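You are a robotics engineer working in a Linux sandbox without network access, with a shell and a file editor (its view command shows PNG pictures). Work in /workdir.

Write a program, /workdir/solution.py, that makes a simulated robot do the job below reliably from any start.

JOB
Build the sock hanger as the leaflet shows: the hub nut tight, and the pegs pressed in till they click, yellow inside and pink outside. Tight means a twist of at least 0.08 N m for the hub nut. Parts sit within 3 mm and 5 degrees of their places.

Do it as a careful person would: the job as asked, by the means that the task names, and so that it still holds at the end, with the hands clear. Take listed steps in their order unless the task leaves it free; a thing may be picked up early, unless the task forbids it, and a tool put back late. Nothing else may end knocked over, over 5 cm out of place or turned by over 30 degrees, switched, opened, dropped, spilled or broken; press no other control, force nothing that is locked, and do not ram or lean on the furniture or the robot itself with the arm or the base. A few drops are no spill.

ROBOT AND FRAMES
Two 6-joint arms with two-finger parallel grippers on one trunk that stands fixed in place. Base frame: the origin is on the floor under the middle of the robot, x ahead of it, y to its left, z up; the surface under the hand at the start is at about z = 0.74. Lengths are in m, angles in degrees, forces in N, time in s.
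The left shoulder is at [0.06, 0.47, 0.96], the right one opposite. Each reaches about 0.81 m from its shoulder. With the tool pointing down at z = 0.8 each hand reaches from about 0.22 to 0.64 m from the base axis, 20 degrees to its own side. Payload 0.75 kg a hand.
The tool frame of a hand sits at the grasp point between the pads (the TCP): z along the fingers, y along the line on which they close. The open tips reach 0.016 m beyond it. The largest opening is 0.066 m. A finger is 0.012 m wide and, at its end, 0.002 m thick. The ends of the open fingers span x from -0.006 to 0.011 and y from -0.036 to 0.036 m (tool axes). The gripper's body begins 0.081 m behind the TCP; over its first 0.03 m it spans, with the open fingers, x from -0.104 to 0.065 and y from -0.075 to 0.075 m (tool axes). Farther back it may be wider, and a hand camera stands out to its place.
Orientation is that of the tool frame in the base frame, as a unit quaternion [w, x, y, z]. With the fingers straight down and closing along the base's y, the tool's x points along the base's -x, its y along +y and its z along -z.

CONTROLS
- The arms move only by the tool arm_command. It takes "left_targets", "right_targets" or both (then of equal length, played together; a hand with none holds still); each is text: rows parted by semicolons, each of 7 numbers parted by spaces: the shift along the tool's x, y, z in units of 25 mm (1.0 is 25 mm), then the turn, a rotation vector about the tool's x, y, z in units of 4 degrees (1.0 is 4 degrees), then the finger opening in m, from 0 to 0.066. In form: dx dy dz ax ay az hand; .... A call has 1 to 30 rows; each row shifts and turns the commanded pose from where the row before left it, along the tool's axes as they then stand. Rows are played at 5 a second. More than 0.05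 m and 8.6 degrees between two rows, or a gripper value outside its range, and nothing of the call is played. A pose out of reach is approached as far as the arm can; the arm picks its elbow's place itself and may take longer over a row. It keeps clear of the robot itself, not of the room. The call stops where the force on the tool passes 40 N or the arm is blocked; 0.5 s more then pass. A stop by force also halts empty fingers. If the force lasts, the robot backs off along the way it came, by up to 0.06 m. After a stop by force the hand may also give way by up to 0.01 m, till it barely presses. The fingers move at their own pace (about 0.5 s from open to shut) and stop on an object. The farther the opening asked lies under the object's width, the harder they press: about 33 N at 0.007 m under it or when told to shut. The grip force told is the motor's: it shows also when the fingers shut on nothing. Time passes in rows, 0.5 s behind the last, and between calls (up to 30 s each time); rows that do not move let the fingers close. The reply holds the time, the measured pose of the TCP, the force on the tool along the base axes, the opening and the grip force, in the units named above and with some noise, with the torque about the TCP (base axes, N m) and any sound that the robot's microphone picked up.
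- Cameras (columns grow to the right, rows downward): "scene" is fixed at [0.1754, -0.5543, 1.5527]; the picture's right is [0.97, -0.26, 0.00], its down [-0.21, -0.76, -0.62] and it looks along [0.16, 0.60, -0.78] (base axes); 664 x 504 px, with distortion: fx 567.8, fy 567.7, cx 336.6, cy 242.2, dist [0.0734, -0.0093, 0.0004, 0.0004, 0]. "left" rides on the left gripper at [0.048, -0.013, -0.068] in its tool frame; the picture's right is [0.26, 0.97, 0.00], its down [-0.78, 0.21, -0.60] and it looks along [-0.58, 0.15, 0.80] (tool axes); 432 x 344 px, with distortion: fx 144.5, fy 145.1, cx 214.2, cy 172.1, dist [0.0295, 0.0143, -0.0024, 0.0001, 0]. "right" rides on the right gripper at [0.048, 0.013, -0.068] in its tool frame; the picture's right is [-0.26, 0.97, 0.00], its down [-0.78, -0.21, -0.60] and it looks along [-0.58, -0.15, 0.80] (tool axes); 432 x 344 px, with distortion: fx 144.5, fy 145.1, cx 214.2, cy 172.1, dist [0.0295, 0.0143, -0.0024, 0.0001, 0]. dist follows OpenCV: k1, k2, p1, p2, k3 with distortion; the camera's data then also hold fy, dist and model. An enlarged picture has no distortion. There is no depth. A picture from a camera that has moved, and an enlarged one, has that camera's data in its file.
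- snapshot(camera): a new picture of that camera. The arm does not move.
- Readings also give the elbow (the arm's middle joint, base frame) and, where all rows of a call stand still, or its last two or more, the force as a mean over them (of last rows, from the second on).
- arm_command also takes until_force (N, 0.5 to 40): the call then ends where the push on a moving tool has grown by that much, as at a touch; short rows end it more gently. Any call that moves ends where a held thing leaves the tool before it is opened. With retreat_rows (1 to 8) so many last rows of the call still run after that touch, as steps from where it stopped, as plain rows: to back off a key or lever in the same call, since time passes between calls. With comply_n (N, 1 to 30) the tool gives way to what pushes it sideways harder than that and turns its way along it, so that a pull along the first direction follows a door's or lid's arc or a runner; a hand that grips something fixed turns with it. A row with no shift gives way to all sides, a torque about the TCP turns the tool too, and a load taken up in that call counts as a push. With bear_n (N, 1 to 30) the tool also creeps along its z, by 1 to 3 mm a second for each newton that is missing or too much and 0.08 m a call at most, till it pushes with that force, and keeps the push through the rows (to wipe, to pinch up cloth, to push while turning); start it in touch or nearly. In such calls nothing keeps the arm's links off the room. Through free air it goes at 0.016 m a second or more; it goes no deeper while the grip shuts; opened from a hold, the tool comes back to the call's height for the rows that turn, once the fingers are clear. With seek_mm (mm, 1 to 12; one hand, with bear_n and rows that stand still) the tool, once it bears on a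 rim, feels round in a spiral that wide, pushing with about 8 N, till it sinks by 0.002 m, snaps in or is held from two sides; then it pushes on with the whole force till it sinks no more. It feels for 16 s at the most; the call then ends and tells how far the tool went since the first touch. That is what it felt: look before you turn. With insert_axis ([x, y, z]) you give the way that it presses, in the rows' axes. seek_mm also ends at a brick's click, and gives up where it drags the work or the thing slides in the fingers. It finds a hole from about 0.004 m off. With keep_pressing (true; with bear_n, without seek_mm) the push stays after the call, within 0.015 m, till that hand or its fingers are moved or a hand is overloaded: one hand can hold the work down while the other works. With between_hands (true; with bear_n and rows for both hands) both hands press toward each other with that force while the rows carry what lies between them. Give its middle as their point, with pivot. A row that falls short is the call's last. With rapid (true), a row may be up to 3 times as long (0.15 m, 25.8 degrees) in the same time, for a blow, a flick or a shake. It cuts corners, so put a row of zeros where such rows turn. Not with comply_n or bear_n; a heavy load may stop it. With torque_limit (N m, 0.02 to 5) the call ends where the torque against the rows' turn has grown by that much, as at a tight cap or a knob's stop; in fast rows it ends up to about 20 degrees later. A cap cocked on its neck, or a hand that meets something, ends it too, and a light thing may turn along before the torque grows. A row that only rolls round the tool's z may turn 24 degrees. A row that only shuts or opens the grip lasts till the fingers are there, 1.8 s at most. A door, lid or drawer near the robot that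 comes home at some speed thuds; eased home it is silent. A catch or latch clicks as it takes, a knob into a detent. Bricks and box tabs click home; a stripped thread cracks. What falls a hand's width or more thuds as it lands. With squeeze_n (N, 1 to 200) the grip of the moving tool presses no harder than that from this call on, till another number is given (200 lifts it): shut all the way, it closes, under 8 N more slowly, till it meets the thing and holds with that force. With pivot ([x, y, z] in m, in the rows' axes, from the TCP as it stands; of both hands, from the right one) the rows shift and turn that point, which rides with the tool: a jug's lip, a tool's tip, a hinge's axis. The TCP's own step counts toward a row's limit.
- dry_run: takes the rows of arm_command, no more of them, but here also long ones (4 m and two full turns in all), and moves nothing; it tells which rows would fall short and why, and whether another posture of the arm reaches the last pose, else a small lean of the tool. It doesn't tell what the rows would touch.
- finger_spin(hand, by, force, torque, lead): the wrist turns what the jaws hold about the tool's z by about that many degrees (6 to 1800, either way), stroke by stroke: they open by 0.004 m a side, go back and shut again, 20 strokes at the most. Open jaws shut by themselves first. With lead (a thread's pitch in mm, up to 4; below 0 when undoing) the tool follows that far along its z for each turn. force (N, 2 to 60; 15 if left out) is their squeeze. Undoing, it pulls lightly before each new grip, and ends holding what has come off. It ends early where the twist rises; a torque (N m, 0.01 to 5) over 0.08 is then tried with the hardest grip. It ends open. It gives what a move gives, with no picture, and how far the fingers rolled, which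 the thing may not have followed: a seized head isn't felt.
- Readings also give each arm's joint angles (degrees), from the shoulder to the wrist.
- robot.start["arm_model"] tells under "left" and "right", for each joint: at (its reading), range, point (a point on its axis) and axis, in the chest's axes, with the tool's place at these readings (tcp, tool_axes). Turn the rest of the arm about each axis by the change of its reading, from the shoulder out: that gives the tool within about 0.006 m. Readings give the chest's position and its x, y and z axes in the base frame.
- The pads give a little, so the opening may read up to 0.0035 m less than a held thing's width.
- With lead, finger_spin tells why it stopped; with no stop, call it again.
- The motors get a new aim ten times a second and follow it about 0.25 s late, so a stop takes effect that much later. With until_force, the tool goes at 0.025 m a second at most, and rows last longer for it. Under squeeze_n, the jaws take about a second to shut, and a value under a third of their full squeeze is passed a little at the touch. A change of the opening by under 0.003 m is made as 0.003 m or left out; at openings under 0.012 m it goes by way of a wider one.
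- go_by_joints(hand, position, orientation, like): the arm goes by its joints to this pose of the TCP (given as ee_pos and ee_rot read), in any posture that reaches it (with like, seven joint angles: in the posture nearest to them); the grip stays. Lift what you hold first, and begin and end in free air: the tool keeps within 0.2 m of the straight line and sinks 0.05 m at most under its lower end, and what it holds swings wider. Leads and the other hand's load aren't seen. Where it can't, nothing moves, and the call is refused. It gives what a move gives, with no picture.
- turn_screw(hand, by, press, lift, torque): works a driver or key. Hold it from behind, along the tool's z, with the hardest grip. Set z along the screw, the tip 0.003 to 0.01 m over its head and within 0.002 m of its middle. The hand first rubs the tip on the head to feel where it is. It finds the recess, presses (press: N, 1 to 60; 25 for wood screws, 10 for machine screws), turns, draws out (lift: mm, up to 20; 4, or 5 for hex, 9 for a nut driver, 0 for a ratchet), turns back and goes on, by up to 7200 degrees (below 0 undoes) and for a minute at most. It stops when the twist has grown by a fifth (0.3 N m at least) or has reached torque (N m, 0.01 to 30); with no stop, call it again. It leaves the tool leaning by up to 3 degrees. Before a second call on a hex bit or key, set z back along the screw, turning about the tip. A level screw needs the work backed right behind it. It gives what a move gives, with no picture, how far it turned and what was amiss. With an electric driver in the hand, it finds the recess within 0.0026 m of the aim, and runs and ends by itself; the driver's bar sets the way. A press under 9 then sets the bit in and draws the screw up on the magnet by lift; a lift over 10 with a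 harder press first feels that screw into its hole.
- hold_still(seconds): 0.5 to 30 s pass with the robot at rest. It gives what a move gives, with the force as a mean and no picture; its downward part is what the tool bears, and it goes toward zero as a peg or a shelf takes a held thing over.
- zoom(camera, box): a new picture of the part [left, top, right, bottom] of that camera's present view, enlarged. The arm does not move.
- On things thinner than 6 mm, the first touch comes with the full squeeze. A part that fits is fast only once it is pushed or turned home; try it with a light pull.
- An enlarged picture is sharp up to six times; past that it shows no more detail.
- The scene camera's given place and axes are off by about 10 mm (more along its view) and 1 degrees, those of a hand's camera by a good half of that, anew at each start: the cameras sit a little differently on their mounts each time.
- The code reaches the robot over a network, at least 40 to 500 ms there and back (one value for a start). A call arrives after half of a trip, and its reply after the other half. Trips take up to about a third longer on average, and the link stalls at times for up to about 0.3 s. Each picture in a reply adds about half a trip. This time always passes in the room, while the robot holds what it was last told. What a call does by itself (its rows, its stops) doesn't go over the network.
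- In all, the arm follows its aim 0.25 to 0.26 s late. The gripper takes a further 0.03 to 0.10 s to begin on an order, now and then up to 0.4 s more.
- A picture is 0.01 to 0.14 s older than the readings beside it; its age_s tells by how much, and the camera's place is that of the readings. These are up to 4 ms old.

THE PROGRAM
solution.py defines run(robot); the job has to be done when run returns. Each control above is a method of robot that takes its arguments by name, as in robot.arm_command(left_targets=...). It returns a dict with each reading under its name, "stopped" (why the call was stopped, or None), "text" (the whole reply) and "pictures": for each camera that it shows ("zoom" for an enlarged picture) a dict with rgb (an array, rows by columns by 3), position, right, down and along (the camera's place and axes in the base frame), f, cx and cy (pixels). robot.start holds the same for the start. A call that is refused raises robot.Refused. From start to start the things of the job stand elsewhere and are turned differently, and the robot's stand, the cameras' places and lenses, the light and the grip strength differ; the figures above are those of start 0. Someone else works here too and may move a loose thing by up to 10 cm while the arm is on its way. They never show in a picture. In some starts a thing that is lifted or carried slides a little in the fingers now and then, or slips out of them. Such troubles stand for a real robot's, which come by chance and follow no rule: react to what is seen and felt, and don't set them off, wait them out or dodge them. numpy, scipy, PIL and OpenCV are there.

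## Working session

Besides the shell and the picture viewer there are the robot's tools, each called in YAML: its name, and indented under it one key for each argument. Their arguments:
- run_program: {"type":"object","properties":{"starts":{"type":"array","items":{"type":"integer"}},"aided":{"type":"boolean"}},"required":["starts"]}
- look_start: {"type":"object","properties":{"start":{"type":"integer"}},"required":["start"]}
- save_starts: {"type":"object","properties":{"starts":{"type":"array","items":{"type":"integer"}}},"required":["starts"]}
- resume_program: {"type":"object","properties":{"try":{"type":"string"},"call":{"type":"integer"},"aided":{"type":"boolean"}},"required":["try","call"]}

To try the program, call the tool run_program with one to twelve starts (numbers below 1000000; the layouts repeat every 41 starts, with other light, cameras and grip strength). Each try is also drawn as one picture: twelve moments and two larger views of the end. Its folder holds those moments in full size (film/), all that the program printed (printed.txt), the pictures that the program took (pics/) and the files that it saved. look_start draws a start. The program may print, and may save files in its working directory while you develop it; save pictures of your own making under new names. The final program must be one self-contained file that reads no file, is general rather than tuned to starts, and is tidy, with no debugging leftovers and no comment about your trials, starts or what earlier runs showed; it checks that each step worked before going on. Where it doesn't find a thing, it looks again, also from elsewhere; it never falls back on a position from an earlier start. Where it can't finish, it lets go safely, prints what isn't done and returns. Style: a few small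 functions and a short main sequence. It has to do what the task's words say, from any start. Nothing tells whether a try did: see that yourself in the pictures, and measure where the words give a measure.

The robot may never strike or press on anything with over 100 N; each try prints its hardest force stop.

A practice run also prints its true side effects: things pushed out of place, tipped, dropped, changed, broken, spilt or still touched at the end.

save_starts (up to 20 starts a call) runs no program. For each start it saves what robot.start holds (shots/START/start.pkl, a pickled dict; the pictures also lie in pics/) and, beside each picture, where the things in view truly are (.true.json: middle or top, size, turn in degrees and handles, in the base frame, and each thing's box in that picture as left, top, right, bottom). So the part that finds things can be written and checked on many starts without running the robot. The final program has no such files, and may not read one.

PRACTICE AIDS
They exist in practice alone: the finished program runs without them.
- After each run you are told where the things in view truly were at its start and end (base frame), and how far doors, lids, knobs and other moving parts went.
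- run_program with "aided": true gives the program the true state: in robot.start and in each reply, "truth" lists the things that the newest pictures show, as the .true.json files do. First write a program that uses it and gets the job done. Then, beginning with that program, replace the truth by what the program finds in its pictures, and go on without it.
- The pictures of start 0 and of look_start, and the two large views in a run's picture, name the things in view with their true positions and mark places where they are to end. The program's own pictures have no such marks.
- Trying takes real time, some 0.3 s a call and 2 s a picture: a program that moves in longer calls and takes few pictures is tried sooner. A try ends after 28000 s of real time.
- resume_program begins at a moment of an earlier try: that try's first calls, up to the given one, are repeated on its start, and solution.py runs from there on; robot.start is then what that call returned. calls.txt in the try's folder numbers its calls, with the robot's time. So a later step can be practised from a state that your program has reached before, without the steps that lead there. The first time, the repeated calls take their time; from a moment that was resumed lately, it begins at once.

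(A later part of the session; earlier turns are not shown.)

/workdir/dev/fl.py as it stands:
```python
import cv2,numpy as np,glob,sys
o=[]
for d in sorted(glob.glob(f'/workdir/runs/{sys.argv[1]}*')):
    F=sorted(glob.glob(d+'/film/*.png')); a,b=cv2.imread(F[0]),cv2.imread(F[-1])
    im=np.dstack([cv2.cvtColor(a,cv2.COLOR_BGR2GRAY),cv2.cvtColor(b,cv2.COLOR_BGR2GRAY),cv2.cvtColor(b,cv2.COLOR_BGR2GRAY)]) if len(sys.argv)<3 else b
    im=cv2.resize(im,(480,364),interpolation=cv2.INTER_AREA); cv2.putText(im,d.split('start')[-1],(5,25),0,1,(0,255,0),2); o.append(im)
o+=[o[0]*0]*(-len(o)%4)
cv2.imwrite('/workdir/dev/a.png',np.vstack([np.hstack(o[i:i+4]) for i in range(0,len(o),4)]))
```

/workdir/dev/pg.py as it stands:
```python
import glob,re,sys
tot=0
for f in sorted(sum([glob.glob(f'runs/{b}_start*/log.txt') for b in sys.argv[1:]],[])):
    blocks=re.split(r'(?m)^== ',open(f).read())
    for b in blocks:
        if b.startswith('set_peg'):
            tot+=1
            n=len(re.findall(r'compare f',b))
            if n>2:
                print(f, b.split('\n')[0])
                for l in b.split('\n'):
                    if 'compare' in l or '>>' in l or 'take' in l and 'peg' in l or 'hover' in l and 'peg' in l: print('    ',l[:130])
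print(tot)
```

run_program:
  starts: [167,171,172,179,181,184,186,187,189,192,193,199]
  aided: true

```text
start 167: the program ran to its end; ended at 3414 s after 1918 calls; force stops 0; side effects: none; picture: runs/056_start167/film.png
truly, at the start (base frame, m): hanger hub middle [0.442, 0.088, 0.755], turned -95.0 degrees; hanger arm middle [0.255, 0.071, 0.748], turned 141.0 degrees; hanger arm middle [0.57, 0.387, 0.748], turned -19.0 degrees; hanger arm middle [0.42, 0.401, 0.748], turned -74.0 degrees; hanger arm middle [0.307, 0.311, 0.748], turned -38.0 degrees; hanger arm middle [0.267, 0.471, 0.748], turned 75.0 degrees; hanger arm middle [0.445, 0.248, 0.748], turned -31.0 degrees; yellow hanger peg middle [0.356, -0.238, 0.783], turned -29.0 degrees; pink hanger peg middle [0.311, -0.318, 0.783], turned -29.0 degrees; yellow hanger peg middle [0.268, -0.189, 0.783], turned -29.0 degrees; pink hanger peg middle [0.224, -0.269, 0.783], turned -29.0 degrees; yellow hanger peg middle [0.246, -0.229, 0.783], turned -29.0 degrees; pink hanger peg middle [0.334, -0.173, 0.783], turned -29.0 degrees; yellow hanger peg middle [0.29, -0.253, 0.783], turned -29.0 degrees; pink hanger peg middle [0.267, -0.294, 0.783], turned -29.0 degrees; yellow hanger peg middle [0.291, -0.149, 0.783], turned -29.0 degrees
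truly, at the end (base frame, m): hanger hub middle [0.4, 0.159, 0.755], turned -167.0 degrees; hanger arm middle [0.446, 0.144, 0.748], turned -47.0 degrees; hanger arm middle [0.414, 0.284, 0.748], turned 73.0 degrees; hanger arm middle [0.47, 0.224, 0.748], turned 14.0 degrees; hanger arm middle [0.332, 0.265, 0.748], turned 134.0 degrees; hanger arm middle [0.366, 0.125, 0.748], turned -105.0 degrees; hanger arm middle [0.309, 0.185, 0.748], turned -166.0 degrees; yellow hanger peg middle [0.309, 0.185, 0.783], turned -166.0 degrees; pink hanger peg middle [0.484, 0.105, 0.783], turned -46.0 degrees; yellow hanger peg middle [0.446, 0.144, 0.783], turned -48.0 degrees; pink hanger peg middle [0.256, 0.172, 0.783], turned 12.0 degrees; yellow hanger peg middle [0.414, 0.286, 0.784], turned 73.0 degrees; pink hanger peg middle [0.523, 0.238, 0.783], turned 13.0 degrees; yellow hanger peg middle [0.366, 0.125, 0.783], turned -105.0 degrees; pink hanger peg middle [0.294, 0.304, 0.783], turned 136.0 degrees; yellow hanger peg middle [0.47, 0.224, 0.783], turned 13.0 degrees
fingers left [ 3.9 -0.9  5.9  0.2 -0.4  0.5] f2
fingers right [ 3.3  8.2 -4.2  0.1 -0.3  0.2] f4
the arm does not go down on its pin; trying again
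a part slipped out of the fingers; trying again
a part slipped out of the fingers; trying again
cpu 471 frames 560 pictures 364

start 171: the program ran to its end; ended at 2730 s after 1820 calls; force stops 0; side effects: none; picture: runs/056_start171/film.png
truly, at the start (base frame, m): hanger hub middle [0.349, 0.025, 0.755], turned -60.0 degrees; hanger arm middle [0.347, 0.213, 0.748], turned 134.0 degrees; hanger arm middle [0.254, 0.353, 0.748], turned -77.0 degrees; hanger arm middle [0.318, 0.463, 0.748], turned 76.0 degrees; hanger arm middle [0.484, 0.385, 0.748], turned 92.0 degrees; hanger arm middle [0.43, 0.45, 0.748], turned -74.0 degrees; hanger arm middle [0.563, 0.318, 0.748], turned -108.0 degrees; yellow hanger peg middle [0.499, -0.232, 0.783], turned -22.0 degrees; pink hanger peg middle [0.465, -0.317, 0.783], turned -22.0 degrees; yellow hanger peg middle [0.406, -0.195, 0.783], turned -22.0 degrees; pink hanger peg middle [0.372, -0.28, 0.783], turned -22.0 degrees; yellow hanger peg middle [0.389, -0.237, 0.783], turned -22.0 degrees; pink hanger peg middle [0.469, -0.171, 0.783], turned -22.0 degrees; yellow hanger peg middle [0.435, -0.256, 0.783], turned -22.0 degrees; pink hanger peg middle [0.418, -0.299, 0.783], turned -22.0 degrees; yellow hanger peg middle [0.423, -0.152, 0.783], turned -22.0 degrees
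truly, at the end (base frame, m): hanger hub middle [0.518, 0.434, 0.755], turned -49.0 degrees; hanger arm middle [0.402, 0.385, 0.748], turned -168.0 degrees; hanger arm middle [0.538, 0.34, 0.748], turned -48.0 degrees; hanger arm middle [0.457, 0.324, 0.748], turned -108.0 degrees; hanger arm middle [0.509, 0.481, 0.748], turned 71.0 degrees; hanger arm middle [0.428, 0.464, 0.748], turned 131.0 degrees; hanger arm middle [0.564, 0.419, 0.748], turned 11.0 degrees; yellow hanger peg middle [0.402, 0.385, 0.783], turned -169.0 degrees; pink hanger peg middle [0.618, 0.429, 0.783], turned 11.0 degrees; yellow hanger peg middle [0.509, 0.481, 0.783], turned 69.0 degrees; pink hanger peg middle [0.348, 0.373, 0.783], turned -169.0 degrees; yellow hanger peg middle [0.428, 0.464, 0.783], turned 129.0 degrees; pink hanger peg middle [0.527, 0.533, 0.783], turned 70.0 degrees; yellow hanger peg middle [0.538, 0.341, 0.783], turned -48.0 degrees; pink hanger peg middle [0.439, 0.272, 0.783], turned -108.0 degrees; yellow hanger peg middle [0.564, 0.418, 0.783], turned 10.0 degrees
fingers left [10.   3.6 11.6  0.3 -0.3  0.6] f2
fingers right [-3.2 -4.3  0.  -0.2 -0.  -0.2] f4
the arm is not where it was; trying again
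cpu 440 frames 504 pictures 345

start 172: the program ran to its end; ended at 2622 s after 1582 calls; force stops 0; side effects: none; picture: runs/056_start172/film.png
truly, at the start (base frame, m): hanger hub middle [0.451, -0.013, 0.755], turned 67.0 degrees; hanger arm middle [0.232, 0.121, 0.748], turned -106.0 degrees; hanger arm middle [0.366, 0.36, 0.748], turned 86.0 degrees; hanger arm middle [0.425, 0.221, 0.748], turned -10.0 degrees; hanger arm middle [0.429, 0.338, 0.748], turned -102.0 degrees; hanger arm middle [0.538, 0.281, 0.748], turned -113.0 degrees; hanger arm middle [0.428, 0.134, 0.748], turned 149.0 degrees; yellow hanger peg middle [0.414, -0.297, 0.783], turned 11.0 degrees; pink hanger peg middle [0.432, -0.388, 0.783], turned 11.0 degrees; yellow hanger peg middle [0.316, -0.317, 0.783], turned 11.0 degrees; pink hanger peg middle [0.334, -0.407, 0.783], turned 11.0 degrees; yellow hanger peg middle [0.325, -0.362, 0.783], turned 11.0 degrees; pink hanger peg middle [0.356, -0.262, 0.783], turned 11.0 degrees; yellow hanger peg middle [0.374, -0.352, 0.783], turned 11.0 degrees; pink hanger peg middle [0.383, -0.397, 0.783], turned 11.0 degrees; yellow hanger peg middle [0.307, -0.271, 0.783], turned 11.0 degrees
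truly, at the end (base frame, m): hanger hub middle [0.387, 0.246, 0.755], turned -2.0 degrees; hanger arm middle [0.346, 0.273, 0.748], turned 117.0 degrees; hanger arm middle [0.43, 0.269, 0.748], turned 57.0 degrees; hanger arm middle [0.342, 0.129, 0.748], turned -122.0 degrees; hanger arm middle [0.425, 0.126, 0.748], turned -61.0 degrees; hanger arm middle [0.468, 0.196, 0.748], turned -2.0 degrees; hanger arm middle [0.302, 0.202, 0.748], turned 177.0 degrees; yellow hanger peg middle [0.302, 0.202, 0.783], turned 177.0 degrees; pink hanger peg middle [0.452, 0.078, 0.783], turned -62.0 degrees; yellow hanger peg middle [0.425, 0.126, 0.783], turned -61.0 degrees; pink hanger peg middle [0.247, 0.204, 0.783], turned 179.0 degrees; yellow hanger peg middle [0.468, 0.196, 0.783], turned -2.0 degrees; pink hanger peg middle [0.313, 0.081, 0.783], turned 58.0 degrees; yellow hanger peg middle [0.346, 0.272, 0.783], turned 117.0 degrees; pink hanger peg middle [0.321, 0.321, 0.783], turned 118.0 degrees; yellow hanger peg middle [0.342, 0.129, 0.783], turned -122.0 degrees
fingers left [ 6.8 -0.8  2.7 -0.1 -0.5 -0.1] f2
fingers right [15.5  2.1  9.1 -0.2 -0.2 -0.1] f4
cpu 353 frames 426 pictures 303

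start 179: the program ran to its end; ended at 2646 s after 1942 calls; force stops 0; side effects: none; picture: runs/056_start179/film.png
truly, at the start (base frame, m): hanger hub middle [0.557, 0.249, 0.755], turned -90.0 degrees; hanger arm middle [0.266, 0.372, 0.748], turned -79.0 degrees; hanger arm middle [0.319, 0.498, 0.748], turned -169.0 degrees; hanger arm middle [0.417, 0.14, 0.748], turned -36.0 degrees; hanger arm middle [0.324, 0.372, 0.748], turned -98.0 degrees; hanger arm middle [0.458, 0.465, 0.748], turned 132.0 degrees; hanger arm middle [0.527, 0.364, 0.748], turned -20.0 degrees; yellow hanger peg middle [0.442, -0.177, 0.783], turned 17.0 degrees; pink hanger peg middle [0.469, -0.265, 0.783], turned 17.0 degrees; yellow hanger peg middle [0.347, -0.206, 0.783], turned 17.0 degrees; pink hanger peg middle [0.374, -0.294, 0.783], turned 17.0 degrees; yellow hanger peg middle [0.36, -0.25, 0.783], turned 17.0 degrees; pink hanger peg middle [0.381, -0.148, 0.783], turned 17.0 degrees; yellow hanger peg middle [0.408, -0.235, 0.783], turned 17.0 degrees; pink hanger peg middle [0.422, -0.279, 0.783], turned 17.0 degrees; yellow hanger peg middle [0.333, -0.162, 0.783], turned 17.0 degrees
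truly, at the end (base frame, m): hanger hub middle [0.446, 0.343, 0.755], turned 139.0 degrees; hanger arm middle [0.556, 0.405, 0.748], turned 18.0 degrees; hanger arm middle [0.54, 0.325, 0.748], turned -40.0 degrees; hanger arm middle [0.461, 0.297, 0.748], turned -102.0 degrees; hanger arm middle [0.494, 0.46, 0.748], turned 79.0 degrees; hanger arm middle [0.415, 0.433, 0.748], turned 139.0 degrees; hanger arm middle [0.399, 0.351, 0.748], turned -161.0 degrees; yellow hanger peg middle [0.415, 0.433, 0.783], turned 138.0 degrees; pink hanger peg middle [0.504, 0.513, 0.783], turned 78.0 degrees; yellow hanger peg middle [0.556, 0.405, 0.783], turned 18.0 degrees; pink hanger peg middle [0.347, 0.333, 0.783], turned -162.0 degrees; yellow hanger peg middle [0.54, 0.325, 0.783], turned -40.0 degrees; pink hanger peg middle [0.373, 0.469, 0.783], turned 139.0 degrees; yellow hanger peg middle [0.399, 0.351, 0.783], turned -162.0 degrees; pink hanger peg middle [0.45, 0.243, 0.783], turned -102.0 degrees; yellow hanger peg middle [0.461, 0.297, 0.783], turned -102.0 degrees
fingers left [-5.4 -1.1 -2.2  0.3  0.1  0.3] f2
fingers right [ 0.8 -3.4  3.7  0.  -0.2 -0.3] f4
a part slipped out of the fingers; trying again
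cpu 435 frames 494 pictures 338

start 181: the program ran to its end; ended at 2843 s after 1644 calls; force stops 0; side effects: none; picture: runs/056_start181/film.png
truly, at the start (base frame, m): hanger hub middle [0.345, -0.115, 0.755], turned 112.0 degrees; hanger arm middle [0.359, 0.368, 0.748], turned -129.0 degrees; hanger arm middle [0.486, 0.099, 0.748], turned -87.0 degrees; hanger arm middle [0.324, 0.099, 0.748], turned 170.0 degrees; hanger arm middle [0.659, 0.299, 0.748], turned -113.0 degrees; hanger arm middle [0.572, 0.262, 0.748], turned -88.0 degrees; hanger arm middle [0.455, 0.342, 0.748], turned 72.0 degrees; yellow hanger peg middle [0.432, -0.356, 0.783], turned -13.0 degrees; pink hanger peg middle [0.411, -0.445, 0.783], turned -13.0 degrees; yellow hanger peg middle [0.334, -0.333, 0.783], turned -13.0 degrees; pink hanger peg middle [0.314, -0.423, 0.783], turned -13.0 degrees; yellow hanger peg middle [0.324, -0.378, 0.783], turned -13.0 degrees; pink hanger peg middle [0.393, -0.3, 0.783], turned -13.0 degrees; yellow hanger peg middle [0.373, -0.389, 0.783], turned -13.0 degrees; pink hanger peg middle [0.362, -0.434, 0.783], turned -13.0 degrees; yellow hanger peg middle [0.344, -0.288, 0.783], turned -13.0 degrees
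truly, at the end (base frame, m): hanger hub middle [0.361, 0.247, 0.755], turned 41.0 degrees; hanger arm middle [0.314, 0.238, 0.748], turned 160.0 degrees; hanger arm middle [0.41, 0.13, 0.748], turned -78.0 degrees; hanger arm middle [0.33, 0.157, 0.748], turned -140.0 degrees; hanger arm middle [0.376, 0.292, 0.748], turned 102.0 degrees; hanger arm middle [0.455, 0.266, 0.748], turned 41.0 degrees; hanger arm middle [0.471, 0.185, 0.748], turned -18.0 degrees; yellow hanger peg middle [0.471, 0.185, 0.783], turned -19.0 degrees; pink hanger peg middle [0.496, 0.302, 0.783], turned 41.0 degrees; yellow hanger peg middle [0.33, 0.157, 0.783], turned -140.0 degrees; pink hanger peg middle [0.421, 0.076, 0.783], turned -76.0 degrees; yellow hanger peg middle [0.314, 0.238, 0.783], turned 158.0 degrees; pink hanger peg middle [0.288, 0.122, 0.783], turned -141.0 degrees; yellow hanger peg middle [0.41, 0.13, 0.784], turned -76.0 degrees; pink hanger peg middle [0.523, 0.167, 0.783], turned -19.0 degrees; yellow hanger peg middle [0.455, 0.266, 0.783], turned 41.0 degrees
fingers left [ 8.6 -1.7  7.7  0.1 -0.3 -0.1] f2
fingers right [-4.9 -2.  -4.3 -0.1 -0.1 -0.7] f4
a part slipped out of the fingers; trying again
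cpu 417 frames 461 pictures 315

start 184: the program ran to its end; ended at 2608 s after 1877 calls; force stops 0; side effects: none; picture: runs/056_start184/film.png
truly, at the start (base frame, m): hanger hub middle [0.323, 0.008, 0.755], turned -82.0 degrees; hanger arm middle [0.234, 0.406, 0.748], turned -120.0 degrees; hanger arm middle [0.573, 0.177, 0.748], turned -94.0 degrees; hanger arm middle [0.337, 0.46, 0.748], turned -107.0 degrees; hanger arm middle [0.505, 0.29, 0.748], turned -96.0 degrees; hanger arm middle [0.308, 0.141, 0.748], turned -159.0 degrees; hanger arm middle [0.5, 0.473, 0.748], turned 142.0 degrees; yellow hanger peg middle [0.402, -0.176, 0.783], turned 11.0 degrees; pink hanger peg middle [0.419, -0.267, 0.783], turned 11.0 degrees; yellow hanger peg middle [0.304, -0.195, 0.783], turned 11.0 degrees; pink hanger peg middle [0.321, -0.285, 0.783], turned 11.0 degrees; yellow hanger peg middle [0.313, -0.24, 0.783], turned 11.0 degrees; pink hanger peg middle [0.345, -0.14, 0.783], turned 11.0 degrees; yellow hanger peg middle [0.362, -0.231, 0.783], turned 11.0 degrees; pink hanger peg middle [0.37, -0.276, 0.783], turned 11.0 degrees; yellow hanger peg middle [0.296, -0.15, 0.783], turned 11.0 degrees
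truly, at the end (base frame, m): hanger hub middle [0.35, 0.233, 0.755], turned 68.0 degrees; hanger arm middle [0.312, 0.204, 0.748], turned -173.0 degrees; hanger arm middle [0.364, 0.138, 0.748], turned -111.0 degrees; hanger arm middle [0.342, 0.281, 0.748], turned 129.0 degrees; hanger arm middle [0.426, 0.292, 0.748], turned 67.0 degrees; hanger arm middle [0.476, 0.228, 0.748], turned 8.0 degrees; hanger arm middle [0.445, 0.15, 0.748], turned -51.0 degrees; yellow hanger peg middle [0.476, 0.228, 0.783], turned 9.0 degrees; pink hanger peg middle [0.447, 0.343, 0.783], turned 67.0 degrees; yellow hanger peg middle [0.426, 0.292, 0.783], turned 67.0 degrees; pink hanger peg middle [0.258, 0.198, 0.783], turned -175.0 degrees; yellow hanger peg middle [0.445, 0.15, 0.783], turned -53.0 degrees; pink hanger peg middle [0.308, 0.324, 0.783], turned 128.0 degrees; yellow hanger peg middle [0.342, 0.281, 0.783], turned 129.0 degrees; pink hanger peg middle [0.344, 0.087, 0.783], turned -111.0 degrees; yellow hanger peg middle [0.364, 0.138, 0.783], turned -111.0 degrees
fingers left [ 1.5 -6.8  0.3 -0.6 -0.4 -0.4] f2
fingers right [-8.2 -3.6 -4.  -0.4  0.3 -0.4] f4
cpu 431 frames 479 pictures 325

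start 186: the program ran to its end; ended at 2525 s after 1669 calls; force stops 0; side effects: none; picture: runs/056_start186/film.png
truly, at the start (base frame, m): hanger hub middle [0.47, 0.016, 0.755], turned -88.0 degrees; hanger arm middle [0.326, 0.364, 0.748], turned -110.0 degrees; hanger arm middle [0.356, 0.211, 0.748], turned -85.0 degrees; hanger arm middle [0.428, 0.37, 0.748], turned -89.0 degrees; hanger arm middle [0.435, 0.208, 0.748], turned -85.0 degrees; hanger arm middle [0.648, 0.448, 0.748], turned -88.0 degrees; hanger arm middle [0.569, 0.35, 0.748], turned -104.0 degrees; yellow hanger peg middle [0.515, -0.234, 0.783], turned 26.0 degrees; pink hanger peg middle [0.555, -0.317, 0.783], turned 26.0 degrees; yellow hanger peg middle [0.425, -0.277, 0.783], turned 26.0 degrees; pink hanger peg middle [0.465, -0.36, 0.783], turned 26.0 degrees; yellow hanger peg middle [0.445, -0.318, 0.783], turned 26.0 degrees; pink hanger peg middle [0.45, -0.214, 0.783], turned 26.0 degrees; yellow hanger peg middle [0.49, -0.297, 0.783], turned 26.0 degrees; pink hanger peg middle [0.51, -0.338, 0.783], turned 26.0 degrees; yellow hanger peg middle [0.405, -0.236, 0.783], turned 26.0 degrees
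truly, at the end (base frame, m): hanger hub middle [0.486, 0.289, 0.755], turned -132.0 degrees; hanger arm middle [0.424, 0.399, 0.748], turned 109.0 degrees; hanger arm middle [0.506, 0.382, 0.748], turned 47.0 degrees; hanger arm middle [0.369, 0.338, 0.748], turned 168.0 degrees; hanger arm middle [0.532, 0.304, 0.748], turned -12.0 degrees; hanger arm middle [0.476, 0.242, 0.748], turned -71.0 degrees; hanger arm middle [0.395, 0.259, 0.748], turned -131.0 degrees; yellow hanger peg middle [0.369, 0.338, 0.783], turned 168.0 degrees; pink hanger peg middle [0.543, 0.423, 0.784], turned 47.0 degrees; yellow hanger peg middle [0.424, 0.399, 0.783], turned 110.0 degrees; pink hanger peg middle [0.359, 0.217, 0.783], turned -131.0 degrees; yellow hanger peg middle [0.395, 0.259, 0.783], turned -132.0 degrees; pink hanger peg middle [0.406, 0.451, 0.783], turned 107.0 degrees; yellow hanger peg middle [0.531, 0.304, 0.783], turned -12.0 degrees; pink hanger peg middle [0.316, 0.349, 0.783], turned 167.0 degrees; yellow hanger peg middle [0.476, 0.242, 0.783], turned -72.0 degrees
fingers left [ 4.9 -2.   2.6 -0.1 -0.4 -0. ] f2
fingers right [-4.3 -5.7 -4.6 -0.2 -0.3 -0.3] f4
the arm is not where it was; trying again
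cpu 381 frames 484 pictures 318

start 187: the program ran to its end; ended at 2966 s after 1941 calls; force stops 0; side effects: none; picture: runs/056_start187/film.png
truly, at the start (base frame, m): hanger hub middle [0.551, 0.022, 0.755], turned -127.0 degrees; hanger arm middle [0.322, 0.249, 0.748], turned -77.0 degrees; hanger arm middle [0.412, 0.24, 0.748], turned -93.0 degrees; hanger arm middle [0.591, 0.331, 0.748], turned 45.0 degrees; hanger arm middle [0.492, 0.353, 0.748], turned 78.0 degrees; hanger arm middle [0.371, 0.045, 0.748], turned -63.0 degrees; hanger arm middle [0.602, 0.14, 0.748], turned 175.0 degrees; yellow hanger peg middle [0.439, -0.154, 0.783], turned 34.0 degrees; pink hanger peg middle [0.49, -0.23, 0.783], turned 34.0 degrees; yellow hanger peg middle [0.356, -0.21, 0.783], turned 34.0 degrees; pink hanger peg middle [0.408, -0.286, 0.783], turned 34.0 degrees; yellow hanger peg middle [0.382, -0.248, 0.783], turned 34.0 degrees; pink hanger peg middle [0.372, -0.144, 0.783], turned 34.0 degrees; yellow hanger peg middle [0.423, -0.22, 0.783], turned 34.0 degrees; pink hanger peg middle [0.449, -0.258, 0.783], turned 34.0 degrees; yellow hanger peg middle [0.33, -0.172, 0.783], turned 34.0 degrees
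truly, at the end (base frame, m): hanger hub middle [0.477, 0.258, 0.755], turned -131.0 degrees; hanger arm middle [0.387, 0.227, 0.748], turned -131.0 degrees; hanger arm middle [0.36, 0.306, 0.748], turned 168.0 degrees; hanger arm middle [0.414, 0.368, 0.748], turned 110.0 degrees; hanger arm middle [0.469, 0.211, 0.748], turned -70.0 degrees; hanger arm middle [0.523, 0.274, 0.748], turned -11.0 degrees; hanger arm middle [0.496, 0.352, 0.748], turned 49.0 degrees; yellow hanger peg middle [0.496, 0.352, 0.783], turned 48.0 degrees; pink hanger peg middle [0.351, 0.186, 0.783], turned -132.0 degrees; yellow hanger peg middle [0.387, 0.227, 0.783], turned -133.0 degrees; pink hanger peg middle [0.395, 0.419, 0.783], turned 111.0 degrees; yellow hanger peg middle [0.469, 0.211, 0.784], turned -69.0 degrees; pink hanger peg middle [0.488, 0.16, 0.783], turned -70.0 degrees; yellow hanger peg middle [0.523, 0.274, 0.783], turned -10.0 degrees; pink hanger peg middle [0.532, 0.393, 0.783], turned 49.0 degrees; yellow hanger peg middle [0.361, 0.306, 0.783], turned 168.0 degrees
fingers left [-7.  -0.  -3.5 -0.3 -0.2 -0. ] f2
fingers right [-5.9  6.   4.1  0.3  0.1  0.1] f4
a part slipped out of the fingers; trying again
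cpu 461 frames 493 pictures 344

start 189: the program ran to its end; ended at 2441 s after 1767 calls; force stops 0; side effects: none; picture: runs/056_start189/film.png
truly, at the start (base frame, m): hanger hub middle [0.607, 0.242, 0.755], turned -17.0 degrees; hanger arm middle [0.334, 0.437, 0.748], turned -87.0 degrees; hanger arm middle [0.449, 0.543, 0.748], turned -48.0 degrees; hanger arm middle [0.667, 0.445, 0.748], turned 71.0 degrees; hanger arm middle [0.5, 0.253, 0.748], turned -98.0 degrees; hanger arm middle [0.411, 0.335, 0.748], turned -79.0 degrees; hanger arm middle [0.576, 0.424, 0.748], turned 110.0 degrees; yellow hanger peg middle [0.525, -0.146, 0.783], turned 18.0 degrees; pink hanger peg middle [0.553, -0.234, 0.783], turned 18.0 degrees; yellow hanger peg middle [0.429, -0.177, 0.783], turned 18.0 degrees; pink hanger peg middle [0.457, -0.264, 0.783], turned 18.0 degrees; yellow hanger peg middle [0.443, -0.221, 0.783], turned 18.0 degrees; pink hanger peg middle [0.463, -0.118, 0.783], turned 18.0 degrees; yellow hanger peg middle [0.491, -0.205, 0.783], turned 18.0 degrees; pink hanger peg middle [0.505, -0.249, 0.783], turned 18.0 degrees; yellow hanger peg middle [0.415, -0.133, 0.783], turned 18.0 degrees
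truly, at the end (base frame, m): hanger hub middle [0.439, 0.491, 0.755], turned 66.0 degrees; hanger arm middle [0.433, 0.539, 0.748], turned 125.0 degrees; hanger arm middle [0.515, 0.548, 0.748], turned 67.0 degrees; hanger arm middle [0.564, 0.48, 0.748], turned 5.0 degrees; hanger arm middle [0.53, 0.404, 0.748], turned -55.0 degrees; hanger arm middle [0.447, 0.396, 0.748], turned -115.0 degrees; hanger arm middle [0.399, 0.464, 0.748], turned -175.0 degrees; yellow hanger peg middle [0.564, 0.48, 0.784], turned -175.0 degrees; pink hanger peg middle [0.402, 0.584, 0.783], turned 125.0 degrees; yellow hanger peg middle [0.447, 0.396, 0.783], turned -115.0 degrees; pink hanger peg middle [0.537, 0.598, 0.783], turned 67.0 degrees; yellow hanger peg middle [0.433, 0.539, 0.783], turned 126.0 degrees; pink hanger peg middle [0.424, 0.346, 0.783], turned -115.0 degrees; yellow hanger peg middle [0.515, 0.547, 0.783], turned 67.0 degrees; pink hanger peg middle [0.619, 0.485, 0.783], turned 5.0 degrees; yellow hanger peg middle [0.399, 0.464, 0.784], turned -177.0 degrees
fingers left [ 0.4 -4.8 -7.1 -0.2 -0.5  0.3] f2
fingers right [ 3.8 -4.9 -6.1 -0.1 -0.6 -0.3] f4
cpu 395 frames 459 pictures 312

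start 192: the program ran to its end; ended at 3546 s after 2260 calls; force stops 0; side effects: none; picture: runs/056_start192/film.png
truly, at the start (base frame, m): hanger hub middle [0.387, 0.072, 0.755], turned 116.0 degrees; hanger arm middle [0.297, 0.379, 0.748], turned 63.0 degrees; hanger arm middle [0.404, 0.428, 0.748], turned -67.0 degrees; hanger arm middle [0.385, 0.251, 0.748], turned -159.0 degrees; hanger arm middle [0.534, 0.261, 0.748], turned -30.0 degrees; hanger arm middle [0.635, 0.372, 0.748], turned -100.0 degrees; hanger arm middle [0.437, 0.545, 0.748], turned -2.0 degrees; yellow hanger peg middle [0.417, -0.19, 0.783], turned -8.0 degrees; pink hanger peg middle [0.403, -0.281, 0.783], turned -8.0 degrees; yellow hanger peg middle [0.318, -0.176, 0.783], turned -8.0 degrees; pink hanger peg middle [0.304, -0.267, 0.783], turned -8.0 degrees; yellow hanger peg middle [0.311, -0.221, 0.783], turned -8.0 degrees; pink hanger peg middle [0.374, -0.137, 0.783], turned -8.0 degrees; yellow hanger peg middle [0.36, -0.228, 0.783], turned -8.0 degrees; pink hanger peg middle [0.354, -0.274, 0.783], turned -8.0 degrees; yellow hanger peg middle [0.324, -0.13, 0.783], turned -8.0 degrees
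truly, at the end (base frame, m): hanger hub middle [0.523, 0.384, 0.755], turned -115.0 degrees; hanger arm middle [0.563, 0.412, 0.748], turned 4.0 degrees; hanger arm middle [0.527, 0.336, 0.748], turned -56.0 degrees; hanger arm middle [0.515, 0.48, 0.748], turned 66.0 degrees; hanger arm middle [0.434, 0.473, 0.748], turned 124.0 degrees; hanger arm middle [0.445, 0.329, 0.748], turned -115.0 degrees; hanger arm middle [0.397, 0.399, 0.748], turned -177.0 degrees; yellow hanger peg middle [0.515, 0.48, 0.783], turned 66.0 degrees; pink hanger peg middle [0.343, 0.395, 0.783], turned -178.0 degrees; yellow hanger peg middle [0.527, 0.336, 0.783], turned -56.0 degrees; pink hanger peg middle [0.422, 0.28, 0.783], turned -117.0 degrees; yellow hanger peg middle [0.434, 0.473, 0.783], turned 123.0 degrees; pink hanger peg middle [0.538, 0.53, 0.783], turned 66.0 degrees; yellow hanger peg middle [0.398, 0.399, 0.783], turned -175.0 degrees; pink hanger peg middle [0.618, 0.416, 0.783], turned 5.0 degrees; yellow hanger peg middle [0.446, 0.329, 0.783], turned -114.0 degrees
fingers left [-5.8 -1.9 -5.8 -0.  -0.3 -0.1] f2
fingers right [ 2.5 -3.4 -0.9 -0.2 -0.8 -0. ] f4
a part slipped out of the fingers; trying again
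a part slipped out of the fingers; trying again
cpu 579 frames 561 pictures 389

start 193: the program ran to its end; ended at 2925 s after 2121 calls; force stops 0; side effects: none; picture: runs/056_start193/film.png
truly, at the start (base frame, m): hanger hub middle [0.647, -0.064, 0.755], turned 5.0 degrees; hanger arm middle [0.347, 0.331, 0.748], turned -123.0 degrees; hanger arm middle [0.611, 0.183, 0.748], turned -71.0 degrees; hanger arm middle [0.515, -0.015, 0.748], turned 12.0 degrees; hanger arm middle [0.711, 0.319, 0.748], turned -53.0 degrees; hanger arm middle [0.437, 0.096, 0.748], turned -38.0 degrees; yellow hanger peg middle [0.438, -0.235, 0.783], turned 4.0 degrees; pink hanger peg middle [0.445, -0.327, 0.783], turned 4.0 degrees; yellow hanger peg middle [0.339, -0.242, 0.783], turned 4.0 degrees; pink hanger peg middle [0.345, -0.334, 0.783], turned 4.0 degrees; yellow hanger peg middle [0.342, -0.288, 0.783], turned 4.0 degrees; pink hanger peg middle [0.385, -0.193, 0.783], turned 4.0 degrees; yellow hanger peg middle [0.392, -0.285, 0.783], turned 4.0 degrees; pink hanger peg middle [0.395, -0.331, 0.783], turned 4.0 degrees; yellow hanger peg middle [0.335, -0.196, 0.783], turned 4.0 degrees; pink hanger peg middle [0.442, -0.281, 0.783], turned 4.0 degrees
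truly, at the end (base frame, m): hanger hub middle [0.385, 0.268, 0.755], turned 88.0 degrees; hanger arm middle [0.435, 0.349, 0.748], turned 88.0 degrees; hanger arm middle [0.502, 0.223, 0.748], turned -32.0 degrees; hanger arm middle [0.361, 0.31, 0.748], turned 148.0 degrees; hanger arm middle [0.359, 0.228, 0.748], turned -152.0 degrees; hanger arm middle [0.506, 0.305, 0.748], turned 28.0 degrees; hanger arm middle [0.429, 0.184, 0.748], turned -93.0 degrees; yellow hanger peg middle [0.435, 0.349, 0.784], turned 88.0 degrees; pink hanger peg middle [0.31, 0.202, 0.783], turned -154.0 degrees; yellow hanger peg middle [0.505, 0.305, 0.784], turned 28.0 degrees; pink hanger peg middle [0.437, 0.404, 0.783], turned 88.0 degrees; yellow hanger peg middle [0.429, 0.184, 0.783], turned -93.0 degrees; pink hanger peg middle [0.426, 0.129, 0.783], turned -93.0 degrees; yellow hanger peg middle [0.359, 0.228, 0.783], turned -152.0 degrees; pink hanger peg middle [0.315, 0.339, 0.783], turned 149.0 degrees; yellow hanger peg middle [0.362, 0.31, 0.783], turned 148.0 degrees
fingers left [ 4.7 -4.4  6.2  0.  -0.3  0.1] f2
fingers right [-9.9  1.7 -3.6 -0.3 -0.2 -0.2] f4
the fingers missed the hub; trying again
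the fingers missed the hub; trying again
the arm is not where it was; trying again
cpu 456 frames 549 pictures 384

start 199: the program ran to its end; ended at 2443 s after 1853 calls; force stops 0; side effects: none; picture: runs/056_start199/film.png
truly, at the start (base frame, m): hanger hub middle [0.439, 0.036, 0.755], turned -108.0 degrees; hanger arm middle [0.232, 0.315, 0.748], turned -93.0 degrees; hanger arm middle [0.311, 0.374, 0.748], turned 67.0 degrees; hanger arm middle [0.446, 0.191, 0.748], turned 35.0 degrees; hanger arm middle [0.565, 0.204, 0.748], turned -115.0 degrees; hanger arm middle [0.245, 0.153, 0.748], turned 112.0 degrees; hanger arm middle [0.459, 0.336, 0.748], turned 59.0 degrees; yellow hanger peg middle [0.329, -0.152, 0.783], turned 4.0 degrees; pink hanger peg middle [0.336, -0.244, 0.783], turned 4.0 degrees; yellow hanger peg middle [0.23, -0.159, 0.783], turned 4.0 degrees; pink hanger peg middle [0.236, -0.251, 0.783], turned 4.0 degrees; yellow hanger peg middle [0.233, -0.205, 0.783], turned 4.0 degrees; pink hanger peg middle [0.276, -0.11, 0.783], turned 4.0 degrees; yellow hanger peg middle [0.283, -0.201, 0.783], turned 4.0 degrees; pink hanger peg middle [0.286, -0.247, 0.783], turned 4.0 degrees; yellow hanger peg middle [0.226, -0.113, 0.783], turned 4.0 degrees
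truly, at the end (base frame, m): hanger hub middle [0.389, 0.161, 0.755], turned 176.0 degrees; hanger arm middle [0.309, 0.213, 0.748], turned 176.0 degrees; hanger arm middle [0.475, 0.203, 0.748], turned -4.0 degrees; hanger arm middle [0.429, 0.134, 0.748], turned -63.0 degrees; hanger arm middle [0.355, 0.283, 0.748], turned 117.0 degrees; hanger arm middle [0.345, 0.139, 0.748], turned -124.0 degrees; hanger arm middle [0.438, 0.277, 0.748], turned 56.0 degrees; yellow hanger peg middle [0.475, 0.203, 0.783], turned -5.0 degrees; pink hanger peg middle [0.454, 0.085, 0.783], turned -63.0 degrees; yellow hanger peg middle [0.355, 0.282, 0.784], turned 118.0 degrees; pink hanger peg middle [0.469, 0.322, 0.783], turned 56.0 degrees; yellow hanger peg middle [0.345, 0.14, 0.783], turned -125.0 degrees; pink hanger peg middle [0.529, 0.199, 0.783], turned -5.0 degrees; yellow hanger peg middle [0.429, 0.134, 0.783], turned -63.0 degrees; pink hanger peg middle [0.254, 0.217, 0.783], turned 177.0 degrees; yellow hanger peg middle [0.309, 0.213, 0.783], turned 175.0 degrees
fingers left [-3.   2.9 -0.9 -0.  -0.1  0.3] f2
fingers right [ 5.2  3.8 13.9  0.3 -0.7 -0. ] f4
cpu 387 frames 477 pictures 325
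```

```bash
cd /workdir; python dev/chk.py 056; python dev/fl.py 056; python dev/pg.py 056 | cut -c1-140
```

```text
056_start167 6 swing [0. 0. 1. 1. 2. 1.] nut [] pegs 9
    yellow off [1.3 0.2 1.9 1.1 0.5] yaw [ 1. -1.  0.  2.  0.] z 784.0 tilt 3.0
    pink off [1.3 2.2 2.3 2. ] yaw [ 1. -1.  0.  3.] z 783.0 tilt 1.0
056_start171 6 swing [1. 1. 1. 0. 0. 0.] nut [] pegs 9
    yellow off [1.8 0.6 1.  1.7 0.2] yaw [ 0. -2. -2.  1. -1.] z 783.0 tilt 0.0
    pink off [0.3 3.1 0.5 1.4] yaw [ 0.  0. -1.  1.] z 783.0 tilt 1.0
056_start172 6 swing [-1. -1.  0.  1.  0. -1.] nut [] pegs 9
    yellow off [0.3 1.3 0.2 0.2 1.3] yaw [-1.  1.  0. -1.  0.] z 783.0 tilt 0.0
    pink off [2.6 0.4 1.5 1. ] yaw [0. 1. 0. 0.] z 783.0 tilt 1.0
056_start179 6 swing [-1.  1. -1.  0.  0.  0.] nut [] pegs 9
    yellow off [0.1 0.5 1.  0.5 0.7] yaw [-1. -1.  1. -1. -1.] z 783.0 tilt 0.0
    pink off [1.  0.6 0.4 1.2] yaw [-1. -1.  0. -1.] z 783.0 tilt 0.0
056_start181 6 swing [-1.  1. -1.  1.  0.  1.] nut [] pegs 9
    yellow off [1.3 0.8 0.3 1.7 0.9] yaw [ 0. -1. -3.  3.  0.] z 784.0 tilt 0.0
    pink off [1.1 2.1 1.9 1.2] yaw [ 0.  3. -2.  0.] z 783.0 tilt 1.0
056_start184 6 swing [-1.  1.  1. -1.  0.  1.] nut [] pegs 9
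    yellow off [1.  1.2 0.2 0.7 1.4] yaw [ 1. -1. -1.  1.  1.] z 783.0 tilt 0.0
    pink off [1.6 2.  0.8 2. ] yaw [-1. -3.  0.  1.] z 783.0 tilt 1.0
056_start186 6 swing [ 1. -1.  0.  0.  1.  1.] nut [] pegs 9
    yellow off [0.3 1.  0.6 0.3 0.4] yaw [0. 2. 0. 0. 0.] z 783.0 tilt 0.0
    pink off [0.9 2.  1.8 1.2] yaw [-1.  1. -1. -1.] z 784.0 tilt 1.0
056_start187 6 swing [ 0. -1.  1.  1.  0.  0.] nut [] pegs 9
    yellow off [0.1 0.2 0.5 0.4 1.3] yaw [-1. -2.  2.  1. -1.] z 784.0 tilt 0.0
    pink off [0.7 1.8 1.9 0.6] yaw [-1.  2.  1.  0.] z 783.0 tilt 0.0
056_start189 6 swing [-1.  1. -1. -1. -1. -1.] nut [] pegs 9
    yellow off [0.4 1.  0.2 0.7 1.1] yaw [-1. -1.  0.  1. -3.] z 784.0 tilt 0.0
    pink off [1.5 1.  1.7 1.1] yaw [-1.  1. -1. -1.] z 783.0 tilt 0.0
056_start192 6 swing [-1. -1.  1. -1.  0. -2.] nut [] pegs 9
    yellow off [0.6 1.1 1.3 1.8 0.7] yaw [ 1. -1. -2.  0.  1.] z 783.0 tilt 0.0
    pink off [2.5 0.6 0.8 0.5] yaw [-3. -2.  1.  0.] z 783.0 tilt 0.0
056_start193 6 swing [ 0.  0.  0.  0.  0. -1.] nut [] pegs 9
    yellow off [0.5 0.7 0.6 0.5 0.5] yaw [ 0.  0. -1.  0.  0.] z 784.0 tilt 0.0
    pink off [0.5 0.4 1.5 0.7] yaw [-2.  0. -1.  1.] z 783.0 tilt 1.0
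056_start199 6 swing [0. 0. 1. 1. 0. 0.] nut [] pegs 9
    yellow off [0.7 0.9 0.8 0.9 1. ] yaw [-1.  2. -1.  1. -1.] z 784.0 tilt 0.0
    pink off [1.9 0.6 0.7 0.8] yaw [ 1.  0. -1.  1.] z 783.0 tilt 1.0
runs/056_start167/log.txt set_peg call 1411 t2428
       hover f449 t2562 right peg board q0.87 lean 0 stretch 326 off [-0.5 -0.7  1.6]
       take f449 t2573 right peg board [ 320.5 -312.3  758. ] q0.87 gap 10.9 lean 0 [-0.5 -0.4 -1.4]
       compare f453 t2584 [ 2.2  1.3 63.3] q0.73 0.90 F1 [ 0.2 -1.5  0.4]
       compare f455 t2590 [-4.7  4.  23.6] q0.87 0.76 F2 [-0.1 -1.   0.8]
       compare f458 t2609 [-1.  -2.4 13.1] q0.83 0.87 F1 [-1.2  1.7  2.3]
       compare f461 t2625 [ 3.9  3.9 70.2] q0.80 0.89 F2 [-0.  -0.9  0.7]
       compare f463 t2631 [-4.7  3.9 21.1] q0.87 0.85 F2 [ 0.1 -1.3  0.5]
        >> 2640.0 ['heard: snap']
runs/056_start187/log.txt set_peg call 1254 t1856
       hover f344 t1873 right peg board q0.75 lean 14 stretch 361 off [ 0.7 -0.7 -0. ]
       take f344 t1881 right peg board [ 413.3 -285.7  757.5] q0.75 gap 10.9 lean 14 [1.1 0.7 0.6]
       compare f349 t1891 [ 3.1  6.2 67.1] q0.60 0.80 F2 [ 1.5 -1.4  0.7]
       compare f351 t1896 [-2.3 -2.6 21.3] q0.81 0.80 F3 [ 2.  -2.5 -0.7]
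       compare f354 t1914 [ 4.3 -1.   7.2] q0.76 0.84 F-0 [ 2.1 -2.6 -0.7]
       compare f359 t1925 [-4.2  4.1 73.5] q0.62 0.81 F1 [ 1.5 -1.  -0.3]
       compare f361 t1931 [-4.1 -2.3 23.2] q0.82 0.85 F2 [ 2.1 -2.5 -0.8]
        >> 1939.6 ['heard: snap']
147
```

View /workdir/dev/a.png

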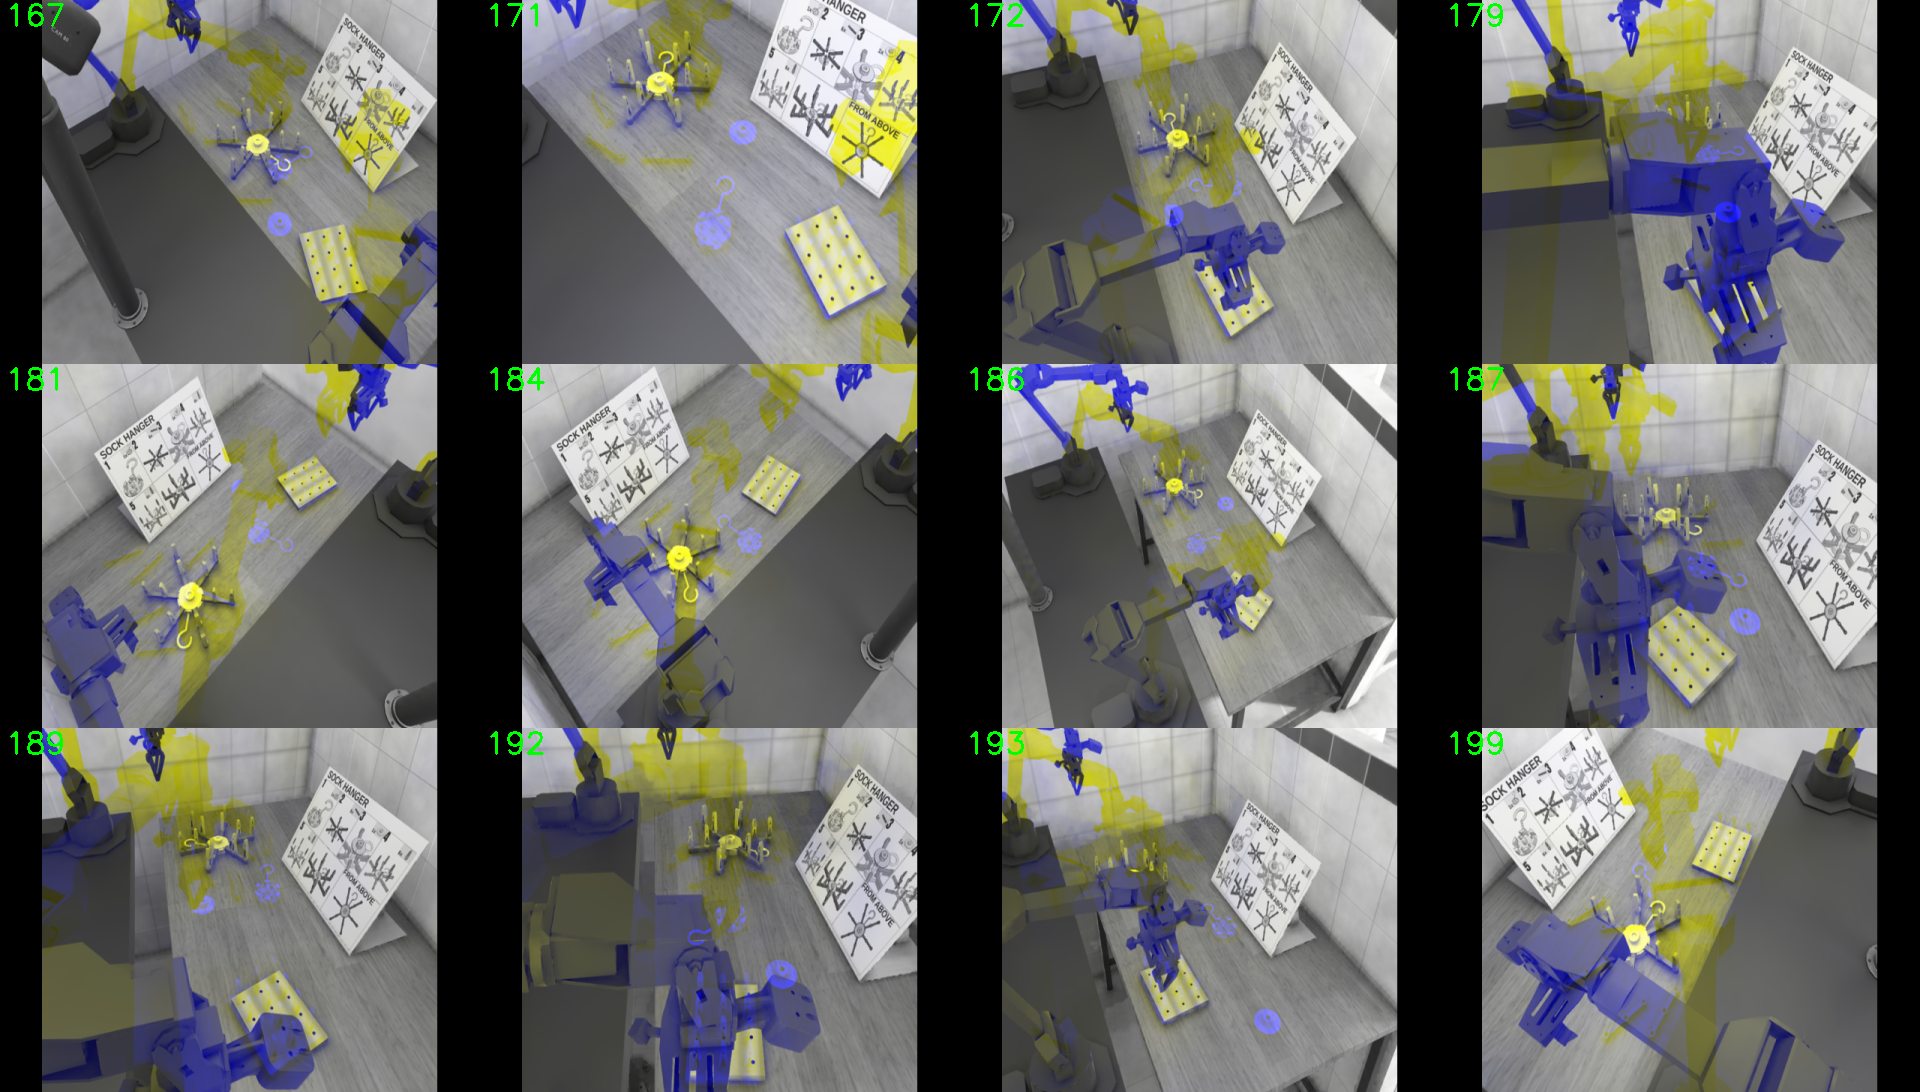

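```bash
cd /workdir; grep -n "missed\|not where\|go down" -B7 -A4 runs/056_start193/log.txt runs/056_start167/log.txt | cut -d/ -f2- | cut -c1-170
```

```text
056_start193/log.txt-9- inspect nut f28 t148 [ 225. -425.] False q0.14 
056_start193/log.txt-10- inspect nut f30 t154 [ 600.  -442.5] True q0.74 right [ 607.5 -463.7  740.9] 0 
056_start193/log.txt-11-tilts [array([0., 0., 0.]), array([1.1, 2.5, 0. ])]
056_start193/log.txt-12-== seat_arm call 111 t154
056_start193/log.txt-13-   plan None calls 0 cpu 0.2 [ 649.4 -105.9] (35, 60)
056_start193/log.txt-14-   follow right hub f32 True q0.84 [0.8 2.2 2.6 0.2]
056_start193/log.txt-15-  hover f33 t184 right hub q0.83 lean 46 stretch 555 off [ 3.8  1.7 -1.7]
056_start193/log.txt:16:the fingers missed the hub; trying again
056_start193/log.txt-17-== seat_arm call 137 t191
056_start193/log.txt-18- inspect hub f36 t196 [ 647.3 -105.8] True q0.86 right [ 650.2 -107.3  743.5] 96 
056_start193/log.txt-19-   plan None calls 0 cpu 0.2 [ 650.2 -107.3] (35, 60)
056_start193/log.txt-20-   follow right hub f37 True q0.86 [0.2 1.9 3.2 0. ]
056_start193/log.txt-21-  hover f38 t227 right hub q0.83 lean 46 stretch 554 off [ 4.2 -1.3 -0.8]
056_start193/log.txt:22:the fingers missed the hub; trying again
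056_start193/log.txt-23-== seat_arm call 168 t234
056_start193/log.txt-24- inspect hub f42 t237 [ 648.3 -107.2] False q0.44 
056_start193/log.txt-25- inspect hub f45 t270 [630. -80.] True q0.84 right [ 651.1 -107.1  743.3] 96 
056_start193/log.txt-26-   plan None calls 0 cpu 0.2 [ 651.1 -107.1] (35, 60)
--
056_start193/log.txt-96-   follow left arm f176 True q0.87 [ 2.3 -1.1 -0.6 -0.2]
056_start193/log.txt-97-  hover f177 t726 left arm q0.92 lean 32 stretch 558 off [-1.9 -1.4  0.1]
056_start193/log.txt-98-  take f177 t732 left arm [679.1 366.6 738.7] q0.92 gap 10.9 lean 32 [1.2 1.3 1.4]
056_start193/log.txt-99-  set_down f177 t740 [-3.7  1.   5.9  0.4  0.5  0.5] F10
056_start193/log.txt-100-  put f177 t746 [430.   95.  739.3] 180 height 48
056_start193/log.txt-101- inspect arm f187 t752 [375.  95.] True q0.94 left [376.8  92.6 742.1] -176 (0, array([0., 0.]), 0)
056_start193/log.txt-102-   follow left arm f189 False q0.16 [-0.  0.  0.  0.]
056_start193/log.txt:103:the arm is not where it was; trying again
056_start193/log.txt-104-== seat_arm call 573 t759
056_start193/log.txt-105- inspect hub f192 t769 [443.1 247.2] True q0.84 left [442.9 246.9 741.1] -161 [ 0.4 -0.6 -0.7 -0.3]
056_start193/log.txt-106- inspect arm f202 t783 [396.4 148.7] True q0.94 left [382.3 149.1 741.5] -166 (0, array([0., 0.]), 0)
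056_start193/log.txt-107-   follow left arm f203 True q0.87 [ 0.5  1.5 -1.5  0.2]
--
056_start167/log.txt-34-  compare f69 t378 [ 3.5 -1.2 24.5] q0.45 0.74 F1 [-0.1  4.6  0. ]
056_start167/log.txt-35-  compare f73 t383 [ 0.7 -4.   8.5] q0.64 0.69 F11 [-0.1 -1.4  5.1]
056_start167/log.txt-36-   follow left hub f74 True q0.74 [-0.8  0.6 -1.2 -0.4]
056_start167/log.txt-37-  compare f78 t398 [ 3.1 -9.7 76.5] q0.55 0.75 F2 [0.8 2.3 0.5]
056_start167/log.txt-38-  compare f81 t404 [-0.9  1.4 19.4] q0.70 0.73 F2 [-0.7  0.5  5.8]
056_start167/log.txt-39-  compare f84 t410 [-2.  -1.2  7.7] q0.68 0.75 F2 [-0.4  0.1  4.8]
056_start167/log.txt-40-  compare f88 t414 [-1.9 -2.   6.6] q0.59 0.75 F11 [-0.5  1.3  7.4]
056_start167/log.txt:41:the arm does not go down on its pin; trying again
056_start167/log.txt-42-  set_down f88 t436 [-2.8  0.2  2.9  0.5  0.3 -0.2] F17
056_start167/log.txt-43-  put f88 t444 [304.4  47.6 740.2] 147 height 100
056_start167/log.txt-44-== seat_arm call 267 t444
056_start167/log.txt-45- inspect hub f91 t454 [406.7 126. ] True q0.80 left [404.9 130.4 741.6] 8 [1.9]
```

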